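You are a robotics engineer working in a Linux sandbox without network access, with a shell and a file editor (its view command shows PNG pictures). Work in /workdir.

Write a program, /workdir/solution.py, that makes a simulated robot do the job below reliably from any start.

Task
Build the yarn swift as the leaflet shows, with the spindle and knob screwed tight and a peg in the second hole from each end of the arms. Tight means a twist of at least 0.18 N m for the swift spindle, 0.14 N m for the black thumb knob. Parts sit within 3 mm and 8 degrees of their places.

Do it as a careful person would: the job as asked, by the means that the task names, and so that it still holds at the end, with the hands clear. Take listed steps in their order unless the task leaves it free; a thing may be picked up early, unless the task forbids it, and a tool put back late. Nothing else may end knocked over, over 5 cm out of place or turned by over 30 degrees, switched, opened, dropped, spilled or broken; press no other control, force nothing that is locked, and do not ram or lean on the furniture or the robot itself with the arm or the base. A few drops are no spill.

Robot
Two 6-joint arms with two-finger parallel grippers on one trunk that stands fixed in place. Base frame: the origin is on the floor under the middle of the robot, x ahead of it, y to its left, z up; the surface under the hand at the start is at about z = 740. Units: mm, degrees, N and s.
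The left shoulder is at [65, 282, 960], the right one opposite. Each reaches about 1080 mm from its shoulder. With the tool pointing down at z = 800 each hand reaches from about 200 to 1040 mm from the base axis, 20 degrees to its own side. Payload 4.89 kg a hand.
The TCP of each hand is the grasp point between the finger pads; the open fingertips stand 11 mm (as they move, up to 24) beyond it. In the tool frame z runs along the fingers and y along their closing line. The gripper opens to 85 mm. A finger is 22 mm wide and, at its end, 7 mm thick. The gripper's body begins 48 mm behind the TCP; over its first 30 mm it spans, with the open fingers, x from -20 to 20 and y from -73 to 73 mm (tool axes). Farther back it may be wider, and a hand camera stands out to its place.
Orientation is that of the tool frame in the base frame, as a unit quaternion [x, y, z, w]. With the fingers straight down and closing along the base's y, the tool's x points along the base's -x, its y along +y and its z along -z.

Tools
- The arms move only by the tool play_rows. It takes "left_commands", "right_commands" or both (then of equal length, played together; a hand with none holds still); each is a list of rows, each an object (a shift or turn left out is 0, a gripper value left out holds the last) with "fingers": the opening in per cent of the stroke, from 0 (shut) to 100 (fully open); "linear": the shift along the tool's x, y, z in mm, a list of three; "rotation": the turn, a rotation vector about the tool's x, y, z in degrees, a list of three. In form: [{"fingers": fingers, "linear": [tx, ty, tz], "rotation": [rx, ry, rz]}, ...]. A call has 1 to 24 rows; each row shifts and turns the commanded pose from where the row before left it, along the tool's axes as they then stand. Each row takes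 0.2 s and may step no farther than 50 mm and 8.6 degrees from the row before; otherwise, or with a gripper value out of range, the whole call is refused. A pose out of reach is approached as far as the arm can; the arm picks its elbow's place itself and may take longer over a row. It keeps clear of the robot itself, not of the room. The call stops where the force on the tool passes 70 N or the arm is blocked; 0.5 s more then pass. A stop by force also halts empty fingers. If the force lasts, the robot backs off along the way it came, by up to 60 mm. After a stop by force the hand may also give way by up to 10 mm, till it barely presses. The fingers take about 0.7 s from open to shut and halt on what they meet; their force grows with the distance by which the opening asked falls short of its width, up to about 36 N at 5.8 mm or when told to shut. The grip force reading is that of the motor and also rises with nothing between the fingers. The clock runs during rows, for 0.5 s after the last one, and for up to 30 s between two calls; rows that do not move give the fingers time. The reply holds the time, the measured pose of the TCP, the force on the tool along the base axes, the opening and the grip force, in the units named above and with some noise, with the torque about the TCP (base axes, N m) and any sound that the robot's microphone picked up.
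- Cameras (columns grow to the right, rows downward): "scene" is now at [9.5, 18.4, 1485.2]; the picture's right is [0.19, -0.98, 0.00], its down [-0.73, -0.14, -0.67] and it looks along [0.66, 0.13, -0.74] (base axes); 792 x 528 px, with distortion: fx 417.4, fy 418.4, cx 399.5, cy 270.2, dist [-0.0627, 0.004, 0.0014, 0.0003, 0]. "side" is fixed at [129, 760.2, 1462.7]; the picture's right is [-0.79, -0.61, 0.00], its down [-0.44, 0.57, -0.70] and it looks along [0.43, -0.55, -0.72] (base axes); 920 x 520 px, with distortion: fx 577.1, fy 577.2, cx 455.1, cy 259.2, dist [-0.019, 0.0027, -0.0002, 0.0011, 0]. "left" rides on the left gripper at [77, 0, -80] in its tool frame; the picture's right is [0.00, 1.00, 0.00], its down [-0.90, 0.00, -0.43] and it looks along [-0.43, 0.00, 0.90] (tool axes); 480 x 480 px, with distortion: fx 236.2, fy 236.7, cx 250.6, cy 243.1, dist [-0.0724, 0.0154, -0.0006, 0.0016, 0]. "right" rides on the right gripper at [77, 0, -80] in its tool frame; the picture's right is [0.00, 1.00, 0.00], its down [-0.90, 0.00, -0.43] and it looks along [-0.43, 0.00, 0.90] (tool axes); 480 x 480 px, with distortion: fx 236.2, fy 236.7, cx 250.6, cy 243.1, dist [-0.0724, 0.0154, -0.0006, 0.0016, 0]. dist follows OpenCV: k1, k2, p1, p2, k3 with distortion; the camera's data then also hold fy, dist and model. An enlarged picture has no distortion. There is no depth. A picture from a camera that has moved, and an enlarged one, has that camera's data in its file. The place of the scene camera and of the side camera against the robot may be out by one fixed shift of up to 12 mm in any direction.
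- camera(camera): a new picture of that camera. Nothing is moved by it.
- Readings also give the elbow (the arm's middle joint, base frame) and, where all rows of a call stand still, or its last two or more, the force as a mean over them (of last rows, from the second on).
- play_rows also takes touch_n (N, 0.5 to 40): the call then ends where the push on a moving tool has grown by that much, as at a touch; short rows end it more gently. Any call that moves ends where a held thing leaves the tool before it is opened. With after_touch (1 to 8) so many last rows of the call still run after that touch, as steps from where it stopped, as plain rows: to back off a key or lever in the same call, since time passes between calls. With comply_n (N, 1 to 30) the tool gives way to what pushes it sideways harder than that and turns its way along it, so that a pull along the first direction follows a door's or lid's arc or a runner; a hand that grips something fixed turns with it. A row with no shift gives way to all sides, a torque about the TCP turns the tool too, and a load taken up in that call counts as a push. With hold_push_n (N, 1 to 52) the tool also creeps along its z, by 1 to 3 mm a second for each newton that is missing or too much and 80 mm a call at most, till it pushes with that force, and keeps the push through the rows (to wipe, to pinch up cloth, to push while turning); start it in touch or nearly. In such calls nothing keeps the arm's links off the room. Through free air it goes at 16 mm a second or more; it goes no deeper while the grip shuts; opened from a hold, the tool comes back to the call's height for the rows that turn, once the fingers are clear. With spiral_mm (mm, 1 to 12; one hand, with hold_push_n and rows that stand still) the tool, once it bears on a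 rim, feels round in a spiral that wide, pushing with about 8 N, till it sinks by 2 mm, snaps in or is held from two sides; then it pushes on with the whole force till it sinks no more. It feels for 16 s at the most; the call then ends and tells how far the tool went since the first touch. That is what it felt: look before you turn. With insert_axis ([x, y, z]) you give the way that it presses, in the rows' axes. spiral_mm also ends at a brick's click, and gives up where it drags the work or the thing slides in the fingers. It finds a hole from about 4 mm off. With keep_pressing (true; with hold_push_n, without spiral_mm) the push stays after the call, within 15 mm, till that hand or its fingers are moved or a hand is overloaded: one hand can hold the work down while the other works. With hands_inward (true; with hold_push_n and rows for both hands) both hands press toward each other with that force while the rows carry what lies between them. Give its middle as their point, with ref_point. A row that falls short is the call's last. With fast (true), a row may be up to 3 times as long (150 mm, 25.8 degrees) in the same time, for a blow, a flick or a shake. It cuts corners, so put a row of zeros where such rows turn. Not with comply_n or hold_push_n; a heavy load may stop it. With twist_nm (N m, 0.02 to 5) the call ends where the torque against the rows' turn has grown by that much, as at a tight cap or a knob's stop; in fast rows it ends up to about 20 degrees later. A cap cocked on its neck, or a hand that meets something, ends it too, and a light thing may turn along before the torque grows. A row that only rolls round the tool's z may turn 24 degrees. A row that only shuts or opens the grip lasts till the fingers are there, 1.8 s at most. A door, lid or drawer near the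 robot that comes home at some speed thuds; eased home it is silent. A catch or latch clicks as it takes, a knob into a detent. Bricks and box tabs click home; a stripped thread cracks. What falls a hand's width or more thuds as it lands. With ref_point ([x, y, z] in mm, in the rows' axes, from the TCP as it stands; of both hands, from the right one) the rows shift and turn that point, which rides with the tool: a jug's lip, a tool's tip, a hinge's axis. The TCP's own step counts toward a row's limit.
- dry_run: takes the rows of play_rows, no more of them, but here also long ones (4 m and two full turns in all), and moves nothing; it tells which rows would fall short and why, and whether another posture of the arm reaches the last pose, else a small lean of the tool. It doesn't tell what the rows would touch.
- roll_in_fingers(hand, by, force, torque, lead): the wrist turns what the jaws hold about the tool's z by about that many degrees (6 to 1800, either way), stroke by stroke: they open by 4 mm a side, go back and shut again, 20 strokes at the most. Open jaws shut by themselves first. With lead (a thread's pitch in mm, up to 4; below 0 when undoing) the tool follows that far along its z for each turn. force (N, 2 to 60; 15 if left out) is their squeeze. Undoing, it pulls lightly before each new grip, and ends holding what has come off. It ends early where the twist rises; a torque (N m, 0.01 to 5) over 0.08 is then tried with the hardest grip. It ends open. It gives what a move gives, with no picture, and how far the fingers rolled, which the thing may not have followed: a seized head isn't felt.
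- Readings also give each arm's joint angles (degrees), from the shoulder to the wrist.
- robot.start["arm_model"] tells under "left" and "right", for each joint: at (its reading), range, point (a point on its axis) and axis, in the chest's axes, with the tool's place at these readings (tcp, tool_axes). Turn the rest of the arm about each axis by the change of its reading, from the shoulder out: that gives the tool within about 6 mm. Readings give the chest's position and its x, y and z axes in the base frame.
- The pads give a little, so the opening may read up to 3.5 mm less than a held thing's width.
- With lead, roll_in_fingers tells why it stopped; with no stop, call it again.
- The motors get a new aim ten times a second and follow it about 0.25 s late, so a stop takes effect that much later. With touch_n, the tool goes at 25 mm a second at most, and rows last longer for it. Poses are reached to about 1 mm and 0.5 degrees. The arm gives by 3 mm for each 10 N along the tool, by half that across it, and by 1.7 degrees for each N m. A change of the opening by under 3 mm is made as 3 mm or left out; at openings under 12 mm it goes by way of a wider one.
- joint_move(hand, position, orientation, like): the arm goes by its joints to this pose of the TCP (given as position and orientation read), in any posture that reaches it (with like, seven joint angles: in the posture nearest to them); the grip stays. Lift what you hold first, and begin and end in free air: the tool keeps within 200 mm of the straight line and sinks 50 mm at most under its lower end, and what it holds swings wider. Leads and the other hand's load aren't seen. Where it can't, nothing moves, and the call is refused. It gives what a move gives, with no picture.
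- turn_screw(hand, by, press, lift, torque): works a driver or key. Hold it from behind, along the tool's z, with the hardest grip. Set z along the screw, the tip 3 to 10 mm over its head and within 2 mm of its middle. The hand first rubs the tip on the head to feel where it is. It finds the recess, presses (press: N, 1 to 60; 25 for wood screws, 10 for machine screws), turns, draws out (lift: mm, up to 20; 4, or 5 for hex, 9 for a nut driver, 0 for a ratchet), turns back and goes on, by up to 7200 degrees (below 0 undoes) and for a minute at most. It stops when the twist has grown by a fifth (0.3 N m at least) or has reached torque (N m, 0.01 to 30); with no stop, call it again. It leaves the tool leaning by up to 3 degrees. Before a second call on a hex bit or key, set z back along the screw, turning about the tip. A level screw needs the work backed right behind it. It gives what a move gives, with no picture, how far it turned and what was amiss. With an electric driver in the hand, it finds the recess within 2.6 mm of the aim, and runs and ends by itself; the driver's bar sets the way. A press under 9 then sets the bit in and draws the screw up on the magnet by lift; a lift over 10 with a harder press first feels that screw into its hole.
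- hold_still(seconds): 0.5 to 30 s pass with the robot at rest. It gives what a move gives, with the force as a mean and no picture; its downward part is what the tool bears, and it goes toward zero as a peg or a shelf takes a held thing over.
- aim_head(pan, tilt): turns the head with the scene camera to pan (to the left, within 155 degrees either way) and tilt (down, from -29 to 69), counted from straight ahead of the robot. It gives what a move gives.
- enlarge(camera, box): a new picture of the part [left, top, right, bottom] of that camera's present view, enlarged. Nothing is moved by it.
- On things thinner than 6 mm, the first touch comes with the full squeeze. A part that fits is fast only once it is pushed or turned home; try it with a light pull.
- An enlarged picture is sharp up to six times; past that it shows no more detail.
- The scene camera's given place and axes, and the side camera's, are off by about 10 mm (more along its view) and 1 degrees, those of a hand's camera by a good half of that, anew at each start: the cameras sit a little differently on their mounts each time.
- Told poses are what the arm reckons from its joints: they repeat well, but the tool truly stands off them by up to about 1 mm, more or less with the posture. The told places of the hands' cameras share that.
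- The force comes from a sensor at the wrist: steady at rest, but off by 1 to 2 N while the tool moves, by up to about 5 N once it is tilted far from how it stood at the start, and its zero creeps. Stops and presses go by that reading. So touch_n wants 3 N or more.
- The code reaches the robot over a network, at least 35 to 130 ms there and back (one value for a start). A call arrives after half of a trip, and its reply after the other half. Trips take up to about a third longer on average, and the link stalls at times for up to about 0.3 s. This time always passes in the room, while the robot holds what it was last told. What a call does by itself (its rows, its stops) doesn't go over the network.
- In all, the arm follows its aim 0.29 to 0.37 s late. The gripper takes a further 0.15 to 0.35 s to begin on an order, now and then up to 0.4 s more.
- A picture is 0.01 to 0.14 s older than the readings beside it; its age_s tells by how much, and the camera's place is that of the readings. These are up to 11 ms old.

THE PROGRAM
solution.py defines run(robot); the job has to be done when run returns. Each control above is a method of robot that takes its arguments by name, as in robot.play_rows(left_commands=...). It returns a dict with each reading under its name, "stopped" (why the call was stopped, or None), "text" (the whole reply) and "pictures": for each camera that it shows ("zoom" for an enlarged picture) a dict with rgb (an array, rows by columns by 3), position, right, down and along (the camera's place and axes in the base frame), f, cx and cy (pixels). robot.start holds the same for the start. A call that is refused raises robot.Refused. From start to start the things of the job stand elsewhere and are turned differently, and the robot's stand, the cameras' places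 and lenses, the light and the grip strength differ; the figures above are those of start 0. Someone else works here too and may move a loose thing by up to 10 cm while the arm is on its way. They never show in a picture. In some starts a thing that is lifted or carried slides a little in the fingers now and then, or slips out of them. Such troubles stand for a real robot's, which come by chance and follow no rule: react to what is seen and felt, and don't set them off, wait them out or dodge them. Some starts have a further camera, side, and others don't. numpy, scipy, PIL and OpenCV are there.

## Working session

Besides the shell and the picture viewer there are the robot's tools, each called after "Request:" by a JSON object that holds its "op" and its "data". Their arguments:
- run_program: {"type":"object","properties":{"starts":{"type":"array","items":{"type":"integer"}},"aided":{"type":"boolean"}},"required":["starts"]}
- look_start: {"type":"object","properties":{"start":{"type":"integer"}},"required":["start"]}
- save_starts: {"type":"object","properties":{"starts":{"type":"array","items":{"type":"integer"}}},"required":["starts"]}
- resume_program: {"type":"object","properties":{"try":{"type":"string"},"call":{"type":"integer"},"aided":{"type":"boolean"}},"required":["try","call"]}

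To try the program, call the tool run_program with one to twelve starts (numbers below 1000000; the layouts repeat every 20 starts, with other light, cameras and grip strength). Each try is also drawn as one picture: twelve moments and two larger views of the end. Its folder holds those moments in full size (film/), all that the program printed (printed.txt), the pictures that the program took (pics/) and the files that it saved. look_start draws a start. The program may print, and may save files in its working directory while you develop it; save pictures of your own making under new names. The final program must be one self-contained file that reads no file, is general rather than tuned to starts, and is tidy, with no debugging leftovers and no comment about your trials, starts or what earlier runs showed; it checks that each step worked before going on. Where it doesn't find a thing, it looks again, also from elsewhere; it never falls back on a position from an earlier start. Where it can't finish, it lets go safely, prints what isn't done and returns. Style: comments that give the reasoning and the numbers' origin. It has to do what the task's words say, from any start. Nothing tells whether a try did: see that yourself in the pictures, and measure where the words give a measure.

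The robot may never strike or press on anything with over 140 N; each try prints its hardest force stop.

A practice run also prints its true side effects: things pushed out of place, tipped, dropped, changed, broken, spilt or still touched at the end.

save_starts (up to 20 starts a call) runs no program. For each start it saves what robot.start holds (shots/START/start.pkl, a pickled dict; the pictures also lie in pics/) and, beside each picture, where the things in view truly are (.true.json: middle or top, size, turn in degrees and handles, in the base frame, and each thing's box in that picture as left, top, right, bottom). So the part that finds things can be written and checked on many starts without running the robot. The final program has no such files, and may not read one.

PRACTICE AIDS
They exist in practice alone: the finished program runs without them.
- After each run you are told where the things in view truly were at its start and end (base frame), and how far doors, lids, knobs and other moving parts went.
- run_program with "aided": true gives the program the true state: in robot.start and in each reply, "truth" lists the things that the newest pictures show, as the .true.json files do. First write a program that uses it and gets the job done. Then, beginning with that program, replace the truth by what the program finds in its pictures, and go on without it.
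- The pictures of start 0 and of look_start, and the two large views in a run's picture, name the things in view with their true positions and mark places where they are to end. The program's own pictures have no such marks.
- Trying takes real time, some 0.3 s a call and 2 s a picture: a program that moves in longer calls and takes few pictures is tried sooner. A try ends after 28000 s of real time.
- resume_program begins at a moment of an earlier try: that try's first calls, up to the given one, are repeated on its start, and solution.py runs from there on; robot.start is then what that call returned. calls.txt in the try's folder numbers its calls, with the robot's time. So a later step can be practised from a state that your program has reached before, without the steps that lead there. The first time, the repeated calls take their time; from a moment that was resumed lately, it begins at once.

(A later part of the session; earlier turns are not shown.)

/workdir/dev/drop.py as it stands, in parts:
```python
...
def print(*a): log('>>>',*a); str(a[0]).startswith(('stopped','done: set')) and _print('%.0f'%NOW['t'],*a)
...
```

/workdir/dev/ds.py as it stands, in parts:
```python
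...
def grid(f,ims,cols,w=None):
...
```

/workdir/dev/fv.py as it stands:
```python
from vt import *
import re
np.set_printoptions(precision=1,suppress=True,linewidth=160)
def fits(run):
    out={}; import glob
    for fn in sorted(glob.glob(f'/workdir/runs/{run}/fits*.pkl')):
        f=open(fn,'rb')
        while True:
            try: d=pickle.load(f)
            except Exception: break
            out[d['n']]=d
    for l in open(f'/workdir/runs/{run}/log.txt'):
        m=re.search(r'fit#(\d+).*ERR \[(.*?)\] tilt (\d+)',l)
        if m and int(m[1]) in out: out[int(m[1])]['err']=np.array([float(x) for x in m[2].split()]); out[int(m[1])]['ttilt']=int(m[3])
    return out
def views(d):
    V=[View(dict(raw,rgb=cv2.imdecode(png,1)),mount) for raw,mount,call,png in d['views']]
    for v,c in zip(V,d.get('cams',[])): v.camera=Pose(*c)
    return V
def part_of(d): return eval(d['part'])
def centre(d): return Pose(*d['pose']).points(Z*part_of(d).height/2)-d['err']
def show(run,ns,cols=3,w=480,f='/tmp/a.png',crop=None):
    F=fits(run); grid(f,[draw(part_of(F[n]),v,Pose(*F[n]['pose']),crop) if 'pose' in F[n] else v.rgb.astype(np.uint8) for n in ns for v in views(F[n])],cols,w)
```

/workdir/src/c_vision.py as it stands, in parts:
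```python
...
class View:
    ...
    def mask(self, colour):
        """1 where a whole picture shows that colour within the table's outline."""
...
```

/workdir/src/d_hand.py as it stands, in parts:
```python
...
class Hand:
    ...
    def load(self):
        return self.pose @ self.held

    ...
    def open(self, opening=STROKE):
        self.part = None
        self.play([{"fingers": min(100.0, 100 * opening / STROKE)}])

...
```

```bash
cd /workdir && awk '$1>=677 && $1<=723' runs/040_start13/log.txt | grep -E "spot|survey" | cut -c1-150; awk '$1>=870 && $1<=893' runs/040_start15/log.txt | grep -E "spot|survey|grasp" | cut -c1-150;  awk '$1>=285 && $1<=430' runs/040_start14/log.txt | grep -E "STOP|grasp|shut" | cut -c1-150
```

```text
 677.3 c419     spot peg 800 ['0.89@680,-427', '0.88@760,-277', '0.87@760,-352', '0.81@760,-427', '0.35@777,-453']
 677.3 c419     spot spacer 754 ['0.36@677,-210']
 677.3 c419     spot nylon ring 748 ['0.77@481,-322']
 677.3 c419     spot brass washer 748 ['0.76@575,-217']
 677.3 c419     spot thumb knob 753 ['0.50@537,-459', '0.24@579,-217', '0.17@753,-352', '0.17@752,-424', '0.16@671,-277']
 677.3 c419   survey#68 right [ 640.6 -116.2 1070.6]
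 677.3 c419     spot spacer lying ['0.46@679,-210', '0.30@675,-208']
 677.3 c419     spot spacer 776 ['0.37@675,-207']
 677.3 c419     spot spacer 806 ['0.30@662,-198']
 677.3 c419     spot spacer 836 ['0.31@649,-189']
 691.6 c426     spot peg 800 ['0.85@679,-426', '0.37@760,-351', '0.36@760,-276', '0.33@760,-426', '0.24@731,-351']
 691.6 c426     spot spacer 754 ['0.36@680,-208', '0.15@729,-436']
 691.6 c426     spot nylon ring 748 ['0.81@481,-321']
 691.6 c426     spot brass washer 748 ['0.78@574,-218']
 691.6 c426     spot thumb knob 753 ['0.46@535,-457', '0.19@689,-424', '0.19@715,-432', '0.19@672,-272', '0.17@755,-429']
 691.6 c426   survey#78 right [ 573.7 -363.9 1069. ]
 722.7 c443     spot peg 800 ['0.85@680,-426', '0.43@561,-362', '0.36@761,-351', '0.35@761,-426', '0.34@761,-275']
 722.7 c443     spot spacer 754 ['0.28@572,-359', '0.17@730,-437']
 722.7 c443     spot nylon ring 748 ['0.78@482,-321']
 722.7 c443     spot brass washer 748 ['0.74@575,-219']
 722.7 c443     spot thumb knob 753 ['0.45@537,-456', '0.26@553,-361', '0.22@716,-433', '0.18@756,-429', '0.17@739,-354']
 722.7 c443   survey#80 right [ 574.  -360.9 1070.7]
 722.7 c443     spot spacer lying ['0.32@773,-270']
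 722.7 c443     spot spacer 776 []
 722.7 c443     spot spacer 806 []
 722.7 c443     spot spacer 836 []
 878.2 c511     spot peg 800 ['0.43@556,-188', '0.30@759,-127', '0.19@730,-133']
 878.2 c511     spot spacer 754 ['0.26@568,-182', '0.16@732,-291']
 878.2 c511     spot nylon ring 748 ['0.75@611,-71']
 878.2 c511     spot brass washer 748 ['0.82@514,-126']
 878.2 c511     spot thumb knob 753 ['0.46@577,-266', '0.28@548,-185', '0.22@696,-277', '0.21@658,-280', '0.21@727,-272']
 878.2 c511   survey#132 right [ 565.1 -186.5 1070.1]
 878.2 c511     spot spacer lying ['0.34@726,-296']
 878.2 c511     spot spacer 776 []
 878.2 c511     spot spacer 806 []
 878.2 c511     spot spacer 836 []
 892.1 c519   no grasp right spacer [ 568.7 -174.2  759.9] tilt 88.9 yaw -90.8
 892.1 c519   no grasp left spacer [ 568.7 -174.2  759.9] tilt 88.9 yaw -90.8
 892.1 c519   grasp left cross foot [603.1  95.3 740. ] tilt 0.0 yaw 43.7 tool yaw 44 pitch 0 open 52 room 3.0
 892.1 c519   grasp right cross foot [603.1  95.3 740. ] tilt 0.0 yaw 43.7 tool yaw 44 pitch 0 open 52 room 3.0
 290.9 c195   grasp right spindle [ 797.8 -323.7  757.1] tilt 97.1 yaw 112.3 tool yaw -48 pitch 30 open 26 room 8.0
 290.9 c195   no grasp left spindle [ 797.8 -323.7  757.1] tilt 97.1 yaw 112.3
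 313.0 c206        r {'touch_n': 6} STOP p [ 789.  -283.5  789.1] yaw -48.2 F [ 0.1  0.5 -0.6] Tz 0.03 w 26.4
 331.1 c216   grasp right spindle [ 798.4 -323.8  756.7] tilt 97.8 yaw 112.3 tool yaw -48 pitch 45 open 26 room 8.0
 331.1 c216   no grasp left spindle [ 798.4 -323.8  756.7] tilt 97.8 yaw 112.3
 350.9 c225        r {'touch_n': 6} STOP p [ 799.3 -294.1  789.4] yaw -47.4 F [-0.2 -0.4 -0.6] Tz -0.04 w 25.9
 369.1 c235   grasp right spindle [ 798.5 -323.2  756.5] tilt 96.8 yaw 112.9 tool yaw -47 pitch 30 open 26 room 8.0
 369.1 c235   no grasp left spindle [ 798.5 -323.2  756.5] tilt 96.8 yaw 112.9
 389.8 c246        r {'touch_n': 6} STOP p [ 792.5 -291.8  787.8] yaw -46.8 F [ 0.2 -0.4  0.1] Tz 0.00 w 25.6
 407.4 c256   grasp right spindle [ 800.1 -320.1  757. ] tilt 97.1 yaw 113.6 tool yaw -46 pitch 0 open 26 room 8.0
 407.4 c256   grasp left spindle [ 800.1 -320.1  757. ] tilt 97.1 yaw 113.6 tool yaw -86 pitch -15 open 26 room 2.9
```

```bash
cd /workdir/dev && cat > sh2.py <<'E'
from fv import *
S=pickle.load(open('fallen.pkl','rb'))
ims=[]
for s in S:
    if s['part']=='SPINDLE' and (s['run'][-2:],s['n']) in (('16',42),('14',35),('15',61)):
        v=views(s)[0]; ims+=[v.rgb.astype(np.uint8)[:340],(np.dstack([v.mask('steel'),v.mask('steel')+v.mask('table')*.3,v.mask('board')*.5]).clip(0,1)*255).astype(np.uint8)[:340]]
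grid('/tmp/a.png',ims,2,560)
E
python3 sh2.py
```

```text
(no output)
```

View /tmp/a.png

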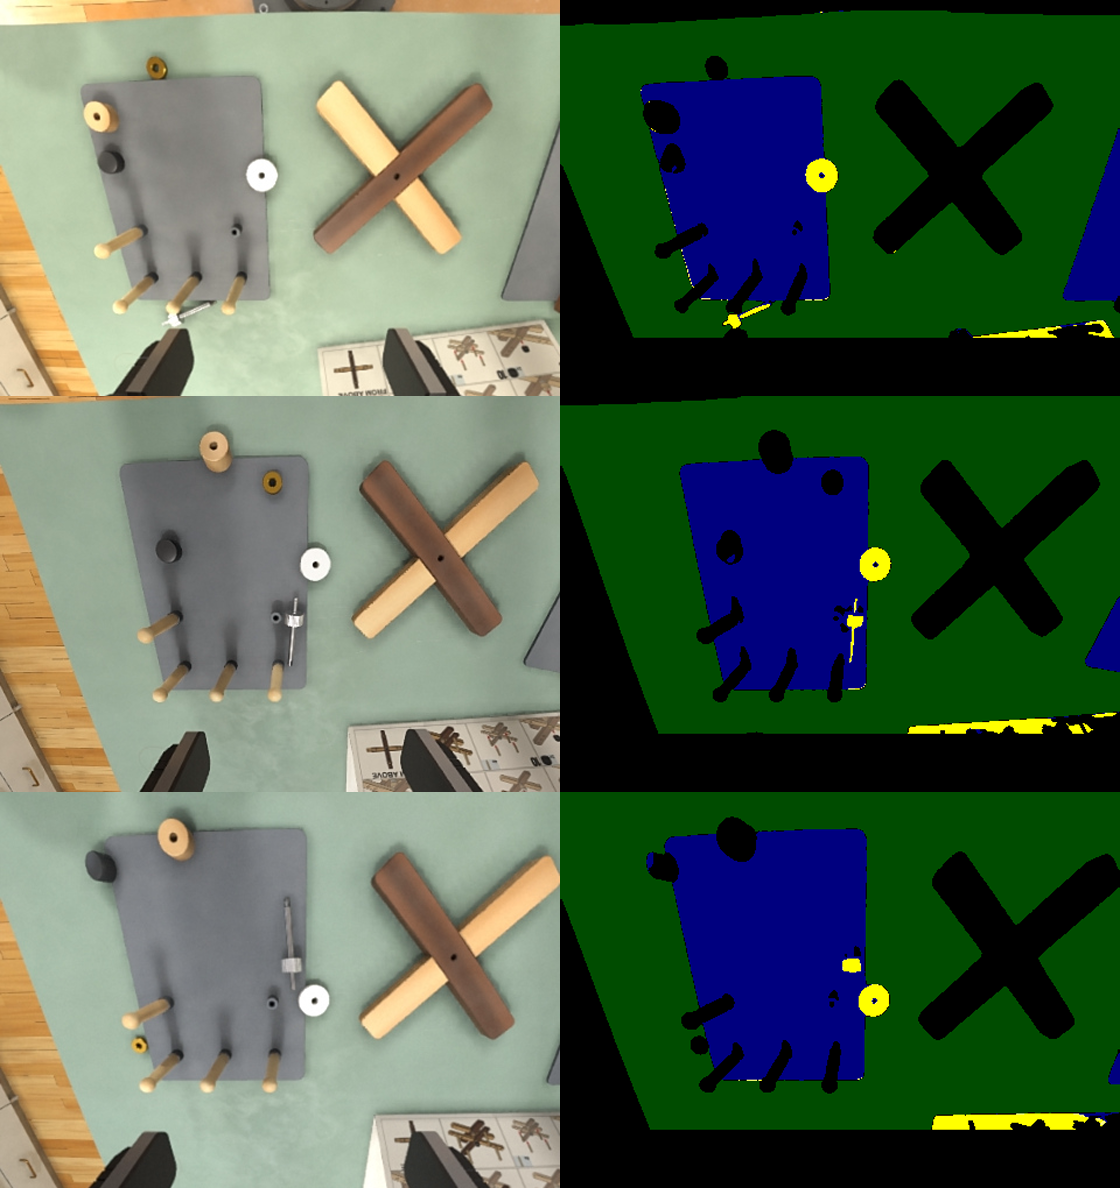

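```bash
cd /workdir && awk '$1>=244 && $1<=277' runs/040_start10/log.txt | sed 's/ d \[.*| / /' | cut -c1-150; echo; awk '$1>=2185 && $1<=2340' runs/040_start14/log.txt | grep -E ">>>|DROP|grasp|spot peg|heard" | cut -c1-150; echo; awk '$1>=101 && $1<=240' runs/040_start16/log.txt | grep -E ">>>|DROP|grasp|shut|heard|STOP" | cut -c1-150; cd dev; python3 -c "
from fv import *
F=fits('040_start14'); last=None
for n in sorted(F):
    if n>380 and F[n].get('truth'):
        P=[([int(c) for c in t['centre']],int(t['tilt'])) for t in F[n]['truth'] if 'peg' in t['name'] and t['tilt']>45]
        if P and P!=last: print(n,F[n]['views'][0][2],P)
        last=P or last
" | head -20
```

```text
 244.4 c143 DROPPED cross foot [766.9   7.5 904.5] [np.float64(56.07977930492687), 0, 0]
 244.4 c143 >>> the cross foot was dropped; starting this step again
 251.2 c149   fit#21 is_seated cross foot q 0.12 [701.7  -9.2 742.4] tilt 2.3 yaw 139.4 ERR [-27.6 -11.8 -14.6] tilt 29 dyaw -33.6
 254.7 c151   fit#22 check cross foot q 0.12 [709.8  -7.  740. ] tilt 0.0 yaw 135.0 ERR [-19.2 -10.  -17. ] tilt 29 dyaw -38.0
 256.4 c153   fit#23 check cross foot q 0.60 [732.4  -2.4 740. ] tilt 0.0 yaw 172.6 ERR [  3.4  -5.4 -17. ] tilt 29 dyaw -0.4
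 259.6 c157   fit#24 is_seated cross foot q 0.50 [729.6   1.5 749.7] tilt 5.0 yaw 173.1 ERR [ 1.2 -2.4 -7.4] tilt 29 dyaw 0.1
 259.6 c157 >>> the cross foot is not in its place
 259.6 c157   no grasp left cross foot [729.6   1.5 749.7] tilt 5.0 yaw 173.1
 259.6 c157 >>> the cross foot lies so that it cannot be taken; starting this step again
 267.1 c163   fit#25 is_seated cross foot q 0.07 [732.7  -2.1 745. ] tilt 1.3 yaw 138.3 ERR [  3.9  -5.3 -12.1] tilt 29 dyaw -34.7
 270.6 c165   fit#26 check cross foot q 0.24 [731.7  -2.8 740. ] tilt 0.0 yaw 132.9 ERR [  2.7  -5.8 -17. ] tilt 29 dyaw -40.1
 272.3 c167   fit#27 check cross foot q 0.57 [730.5  -3.3 740. ] tilt 0.0 yaw 171.9 ERR [  1.5  -6.3 -17. ] tilt 29 dyaw -1.1
 276.4 c171   fit#28 is_seated cross foot q 0.52 [729.2   0.9 747.9] tilt 5.1 yaw 172.7 ERR [ 1.  -2.8 -9.1] tilt 29 dyaw -0.3
 276.4 c171 >>> the cross foot is not in its place
 276.4 c171   no grasp left cross foot [729.2   0.9 747.9] tilt 5.1 yaw 172.7
 276.4 c171 >>> the cross foot lies so that it cannot be taken; starting this step again

2185.1 c1290 >>> the peg is not in its place
2190.6 c1293     spot peg 800 ['0.84@612,-332', '0.82@692,-334', '0.24@676,-222', '0.21@704,-256']
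2190.6 c1293     spot peg lying ['0.56@712,-249', '0.47@706,-244', '0.34@690,-229', '0.31@710,-355', '0.23@508,-527']
2196.1 c1297   grasp right peg [ 612.  -331.7  747. ] tilt 0.0 yaw 0.0 tool yaw -0 pitch 0 open 33.5 room 8.0
2260.3 c1341     spot peg 800 ['0.81@692,-334', '0.24@695,-246', '0.16@676,-222']
2260.3 c1341     spot peg lying ['0.57@707,-245', '0.41@700,-239', '0.26@687,-226', '0.24@700,-344', '0.23@729,-264']
2265.5 c1345   grasp right peg [ 692.4 -333.2  747. ] tilt 0.0 yaw 0.0 tool yaw -0 pitch 0 open 33.5 room 8.0
2293.3 c1360   TEXT ['heard: thud']
2295.1 c1361   TEXT ['heard: thud']
2295.1 c1361 DROPPED peg [ 638.7 -163.1  940.3] [0, 0.4706576755890417, 0]
2295.1 c1361 >>> the peg was dropped; starting this step again
2335.0 c1391 >>> the peg is not in its place
2339.9 c1394     spot peg 800 ['0.26@687,-204', '0.20@709,-228']
2339.9 c1394     spot peg lying ['0.62@724,-233', '0.50@721,-231', '0.40@707,-215', '0.16@750,-257']

 101.8 c69 >>> the notched foot is not in its place
 114.2 c76   grasp left notched foot [598.9 114.5 763.2] tilt 179.4 yaw 89.2 tool yaw -4 pitch 0 open 52 room 3.0
 130.8 c84   shut w 40.0 [634.8 112.6 765.8]
 150.9 c91   shut w 23.9 [465.1 -44.2 975.3]
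 174.6 c101   shut w 40.0 [466.5  43.6 972.8]
 193.8 c108        l {'touch_n': 4} STOP p [552.3 220.9 772.2] yaw -1.8 F [ 0.4 -0.3  1. ] Tz 0.09 w 40.0
 208.6 c117   grasp left notched foot [594.9 219.7 740. ] tilt 0.0 yaw -1.3 tool yaw -1 pitch 0 open 52 room 3.0
 223.9 c124   shut w 40.0 [630.7 218.4 765.4]
 234.8 c130        l {'touch_n': 4} STOP p [595.7  33.2 765.5] yaw -45.0 F [-0.7 -0.4  0.8] Tz 0.00 w 40.0
381 1319 [([706, -245, 755], 89)]
392 1364 [([721, -231, 753], 92), ([175, -233, 9], 89)]
410 1419 [([491, -255, 754], 89), ([175, -233, 9], 89)]
416 1439 [([175, -233, 9], 89)]
```

```bash
cd /workdir && cat build.sh && cat src/a_head.py src/b_parts.py
```

```text
cd /workdir/src; cat a_head.py b_parts.py c_vision.py d_hand.py e_bench.py f_job.py > ../solution.py
[ "$1" = clean ] || cat z_debug.py >> ../solution.py
[ "$1" = clean ] || [ -z "$1" ] || cat ../dev/$1.py >> ../solution.py
python3 -m py_compile ../solution.py && wc -l ../solution.py
"""Builds the yarn swift in the leaflet's order.

Units are mm, degrees and newtons, in the robot's base frame.  The left hand
handles the four bars and the right hand the small parts.  Every part is found
by its colour, measured by laying its outline over the edges in pictures of the
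hand cameras, measured again in the fingers, set down under a touch guard and
then looked for in its seat.
"""
from collections import namedtuple

import cv2
import numpy as np
from scipy.optimize import least_squares
from scipy.spatial import cKDTree
from scipy.spatial.transform import Rotation

TABLE = 740.0  # height of the table, from the robot's description
X, Y, Z = np.eye(3)
RANDOM = np.random.default_rng(0)


class Trouble(Exception):
    """A step went wrong in a way that a new attempt may put right."""


class Slipped(Trouble):
    """A part has fallen out of the fingers."""


class GiveUp(Exception):
    """The job cannot be finished."""


# ------------------------------------------------------------------ geometry

def turn(vector):
    """Rotation matrix (or a stack of them) for a rotation vector in degrees."""
    return Rotation.from_rotvec(vector, degrees=True).as_matrix()


def turn_of(matrix):
    return Rotation.from_matrix(matrix).as_rotvec(degrees=True)


def unit(vector):
    return vector / (np.linalg.norm(vector, axis=-1, keepdims=True) + 1e-9)


def heading(vector):
    return float(np.degrees(np.arctan2(vector[1], vector[0])))


def wrap(angle, period=360.0):
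    return (angle + period / 2) % period - period / 2


def tilt_of(axis):
    """Angle between an axis and the vertical."""
    return float(np.degrees(np.arccos(np.clip(axis[2], -1, 1))))


def at_height(point, z):
    return np.array([point[0], point[1], z], float)


class Pose(namedtuple("Pose", "p R")):
    """A place and a set of axes; `a @ b` is pose b taken in the frame of a."""

    def __matmul__(self, other):
        return Pose(self.p + self.R @ other.p, self.R @ other.R)

    def inverse(self):
        return Pose(-self.R.T @ self.p, self.R.T)

    def shifted(self, shift):
        return Pose(self.p + shift, self.R)

    def points(self, local):
        return self.p + np.asarray(local, float) @ self.R.T

    def moved(self, local):
        """The same axes at a point that is given in them."""
        return Pose(self.points(local), self.R)

    @property
    def axis(self):
        return self.R[:, 2]

    @property
    def tilt(self):
        return tilt_of(self.axis)

    @property
    def yaw(self):
        return heading(self.R[:, 0])

    @property
    def roll(self):
        """The turn about its own x, to the nearest quarter."""
        return 90 * round(heading(self.R[2, :0:-1]) / 90)


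def upright(point, yaw=0.0):
    return Pose(np.array(point, float), turn(Z * yaw))


def downward(yaw=0.0, pitch=0.0):
    """Tool axes, fingers down.  At yaw 0 the camera is on the robot's side.

    A positive pitch raises the camera and points the fingers toward its side.
    """
    return turn(Z * yaw) @ np.diag([-1.0, 1.0, -1.0]) @ turn(Y * pitch)


# --------------------------------------------------------------------- parts
# A part's origin is the middle of its underside; z is up and a bar lies along
# x.  Sizes were measured on the kit's parts.  An outline is a list of points
# with their tangents, one row of six numbers each.

def arc(centre, radius, count, span=360.0, u=X, v=Y):
    angle = np.radians(((np.arange(count) + 0.5) / count - 0.5) * span)[:, None]
    return np.hstack([centre + radius * (np.cos(angle) * u + np.sin(angle) * v),
                      np.cos(angle) * v - np.sin(angle) * u])


def line(start, end, count):
    start, end = np.array(start, float), np.array(end, float)
    share = ((np.arange(count) + 0.5) / count)[:, None]
    return np.hstack([start + share * (end - start), np.tile(unit(end - start), (count, 1))])


class Bar:
    """A foot or an arm, with a half-lap notch in its top or its underside."""
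    round = tall = False

    def __init__(self, name, colour, length, width, height, holes, notch_up):
        self.name, self.colour, self.holes, self.notch_up = name, colour, holes, notch_up
        self.length, self.width, self.height, self.bare = length, width, height, self

    def outline(self, eye):
        end, side, top = self.length / 2, self.width / 2, self.height
        notch = side + 0.5
        edges = []
        for s in (1, -1):
            # The edges have a 1.5 mm chamfer; a side that faces the camera
            # shows its lower edge as well.
            levels = [(side, top - 1.4)] + [(side, 1.0)] * int(s * eye[1] > side + 20)
            for y, z in levels:
                edges += [line([k * (notch + 2), s * y, z], [k * (end - 8), s * y, z], 16) for k in (1, -1)]
            edges.append(line([s * end, 8 - side, top - 1], [s * end, side - 8, top - 1], 6))
            if self.notch_up:
                edges += [line([s * notch, 3 - side, top], [s * notch, side - 3, top], 6),
                          line([3 - notch, s * side, top / 2], [notch - 3, s * side, top / 2], 4)]
        for x, radius in self.holes:
            z = (top / 2 if self.notch_up and x == 0 else top) - (1.0 if radius > 3.55 else 0.0)
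            edges.append(arc([x, 0, z], radius, 24 if x == 0 else 12))
        return np.vstack(edges)

    def rolled(self, roll):
        """An upright bar that looks like this one rolled by quarter turns, and its pose in this one's frame."""
        flat = roll % 180 == 0
        width, height = (self.width, self.height) if flat else (self.height, self.width)
        double = Bar(self.name, self.colour, self.length, width, height,
                     self.holes if flat else [], flat and self.notch_up == (roll == 0))
        return double, Pose(Z * self.height / 2, turn(-X * roll)).moved(-Z * height / 2)

    def contains(self, points):
        """A bar's outline leaves out by itself what the bar hides."""
        return np.zeros(points.shape[:-1], bool)

    def patches(self, lying=False):
        """Points that show the part's colour, and points that must not."""
        end, top = self.length / 2, self.height
        along = np.linspace(10 - end, end - 10, 14)
        inside = [[x, s * (self.width / 2 - 6), top] for x in along for s in (1, -1)]
        outside = [[s * (end + gap), y, top] for s in (1, -1) for gap in (8, 16) for y in (-6, 6)]
        outside += [[x, s * (self.width / 2 + 8), top] for x in along[1::4] for s in (1, -1)]
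        return np.array(inside), np.array(outside)

    def body(self):
        """Points over the part's surface, for clearance checks."""
        return np.array([[x, y, z] for x in np.linspace(-0.5, 0.5, 61) * self.length
                         for y in np.linspace(-0.5, 0.5, 5) * self.width for z in (0, self.height)])


class Round:
    """A turned part.  Its outline is drawn with x pointing toward the camera.

    circles are its sharp edges (radius, z), walls its solid stretches (radius,
    z, radius, z), ball is (radius, z), and face is the (radius, z) of the
    coloured top that the search looks for.  stem holds the circles and walls
    of a lower end that a socket or hole hides; `bare` is the part with them.
    """
    round = True

    def __init__(self, name, colour, width, height, circles, walls=(), ball=None, face=None, stem=None):
        self.name, self.colour, self.width, self.height = name, colour, width, height
        self.circles, self.walls, self.ball = circles, walls, ball
        self.face = face or (width / 2, height)
        self.length, self.tall = max(width, height), height > 2 * width
        self.bare = self if stem is None else Round(name, colour, width, height, circles + stem[0],
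                                                    walls + stem[1], ball, face)

    def lower_end(self, top):
        """The bare part up to that height."""
        return Round(self.name, None, self.width, top, [c for c in self.bare.circles if c[1] <= top],
                     [w for w in self.bare.walls if w[3] <= top])

    def outline(self, eye):
        edges = [arc(Z * z, r, int(12 + 2 * r)) for r, z in self.circles]
        for r0, z0, r1, z1 in self.walls:
            edges += [line([0, s * r0, z0], [0, s * r1, z1], int(2 + (z1 - z0) / 3)) for s in (1, -1)]
        if self.ball:
            r, z = self.ball
            edges.append(arc(Z * z, r, 36, span=260, u=np.cross(unit(eye - Z * z), Y)))
        return np.vstack(edges)

    def contains(self, points):
        """Which points lie more than 0.5 mm deep in the part."""
        radius, height = np.hypot(points[..., 0], points[..., 1]) + 0.5, points[..., 2]
        inside = [(z0 < height) & (height < z1) & (radius < r0 + (r1 - r0) * (height - z0) / (z1 - z0))
                  for r0, z0, r1, z1 in self.walls]
        if self.ball:
            inside.append(np.hypot(radius, height - self.ball[1]) < self.ball[0])
        return np.any(inside + [height < -1e3], axis=0)

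    def patches(self, lying=False):
        if self.ball or lying:
            flanks = [(r0, z) for r0, z0, _, z1 in self.walls for z in np.arange(z0 + 2, z1 - 1, 5.0)]
            inside = [[0, s * 0.4 * r, z] for r, z in flanks for s in (1, -1)]
            outside = [[0, s * (r + 6), z] for r, z in flanks for s in (1, -1)]
            return np.array(inside), np.array(outside + [[0, s, self.height + 6] for s in (-4, 4)])
        r, z = self.face
        return arc(Z * z, max(r - 4, 8.5), 12)[:, :3], arc(Z * z, r + 5, 12, span=240, u=-X)[:, :3]

    def body(self):
        return np.vstack([arc(Z * z, r0, 12)[:, :3] for r0, z0, _, z1 in self.bare.walls
                          for z in np.linspace(z0, z1, int(2 + (z1 - z0) / 10))]
                         + [arc(Z * self.height, 5, 6)[:, :3]])


class Countersunk(Round):
    """A hole with a 45 degree chamfer, whose near rim hides its bore from a low camera."""

    def __init__(self, name, bore, chamfer):
        super().__init__(name, None, bore, 0, [(bore / 2, -chamfer), (bore / 2 + chamfer, 0)])
        self.rim = bore / 2 + chamfer

    def contains(self, points):
        depth = -points[..., 2]
        return (depth > 0) & (np.hypot(points[..., 0], points[..., 1]) > self.rim - depth + 0.1)


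ARM_HOLES = [(s * x, 5.0) for x in (95, 128, 161) for s in (1, -1)]
SECOND_HOLE = 128.0  # from the middle of an arm: the second hole from its end

NOTCHED_FOOT = Bar("notched foot", "pale", 280, 40, 24, [(0, 3.55)], notch_up=True)
CROSS_FOOT = Bar("cross foot", "dark", 280, 40, 24, [(0, 3.6)], notch_up=False)
PALE_ARM = Bar("pale arm", "pale", 360, 34, 18, [(0, 4.4)] + ARM_HOLES, notch_up=True)
DARK_ARM = Bar("dark arm", "dark", 360, 34, 18, [(0, 4.4)] + ARM_HOLES, notch_up=False)
SPACER = Round("spacer", "pale", 34, 22, [(17, 20.8), (4.4, 20.8), (17, 0.6), (4.4, 1.2)], [(17, 1.5, 17, 20.5)])
RING = Round("nylon ring", "white", 42, 9, [(21, 7.8), (4.4, 7.8), (21, 0.3)], [(21, 0.8, 21, 7.4)])
WASHER = Round("brass washer", "brass", 24, 9, [(12, 8.1), (11.2, 9), (4.4, 8.1), (5.2, 9), (11.9, 0.5)],
               [(12, 0.8, 12, 7.7)])
KNOB = Round("thumb knob", "black", 30, 20, [(14, 19.4), (14.8, 14), (14.9, 0.6), (3.6, 0)], [(15, 1, 15, 17)])
SPINDLE = Round("spindle", "steel", 26, 108, [(12.4, 37.8), (2.85, 108.3), (12.6, 22.1)],
                [(3.9, 39, 3.9, 106), (13, 22.6, 13, 37.4)], face=(13, 38), stem=([(2.2, 0.5)], [(3, 1.5, 3, 21)]))
PEG = Round("peg", "pale", 18, 106, [], [(8, 17, 8, 42), (8, 42, 6.6, 86)], ball=(9.2, 97),
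            stem=([(8, 16.1), (3.9, 0.3)], [(4.55, 1.5, 4.55, 15)]))
SOCKET = Round("socket", "black", 18, 16, [], [(9, 0, 9, 16)])

# Single features to aim at, each with its origin in the plane of its mouth.
FOOT_HOLE = Round("foot's hole", None, 7, 0, [(3.55, 0)])
PEG_HOLE = Countersunk("peg hole", 10, 1.2)
ROD_TIP = Round("rod's tip", None, 8, 0, [(2.85, 0.3)], [(3.9, -12, 3.9, -2)])
KNOB_BORE = Round("knob's bore", None, 7, 0, [(3.6, 0)])


def middle(part, pose):
    return pose.moved(Z * part.height / 2)


def on_side(part, centre, direction):
    """The pose of a round part that lies with its top toward `direction`."""
    return Pose(centre, turn(Z * direction) @ turn(Y * 90)).moved(-Z * part.height / 2)


def about_middle(part, pose, rotation):
    """The part's pose after a turn about its middle, given in its own axes."""
    return (middle(part, pose) @ Pose(np.zeros(3), turn(rotation))).moved(-Z * part.height / 2)
```

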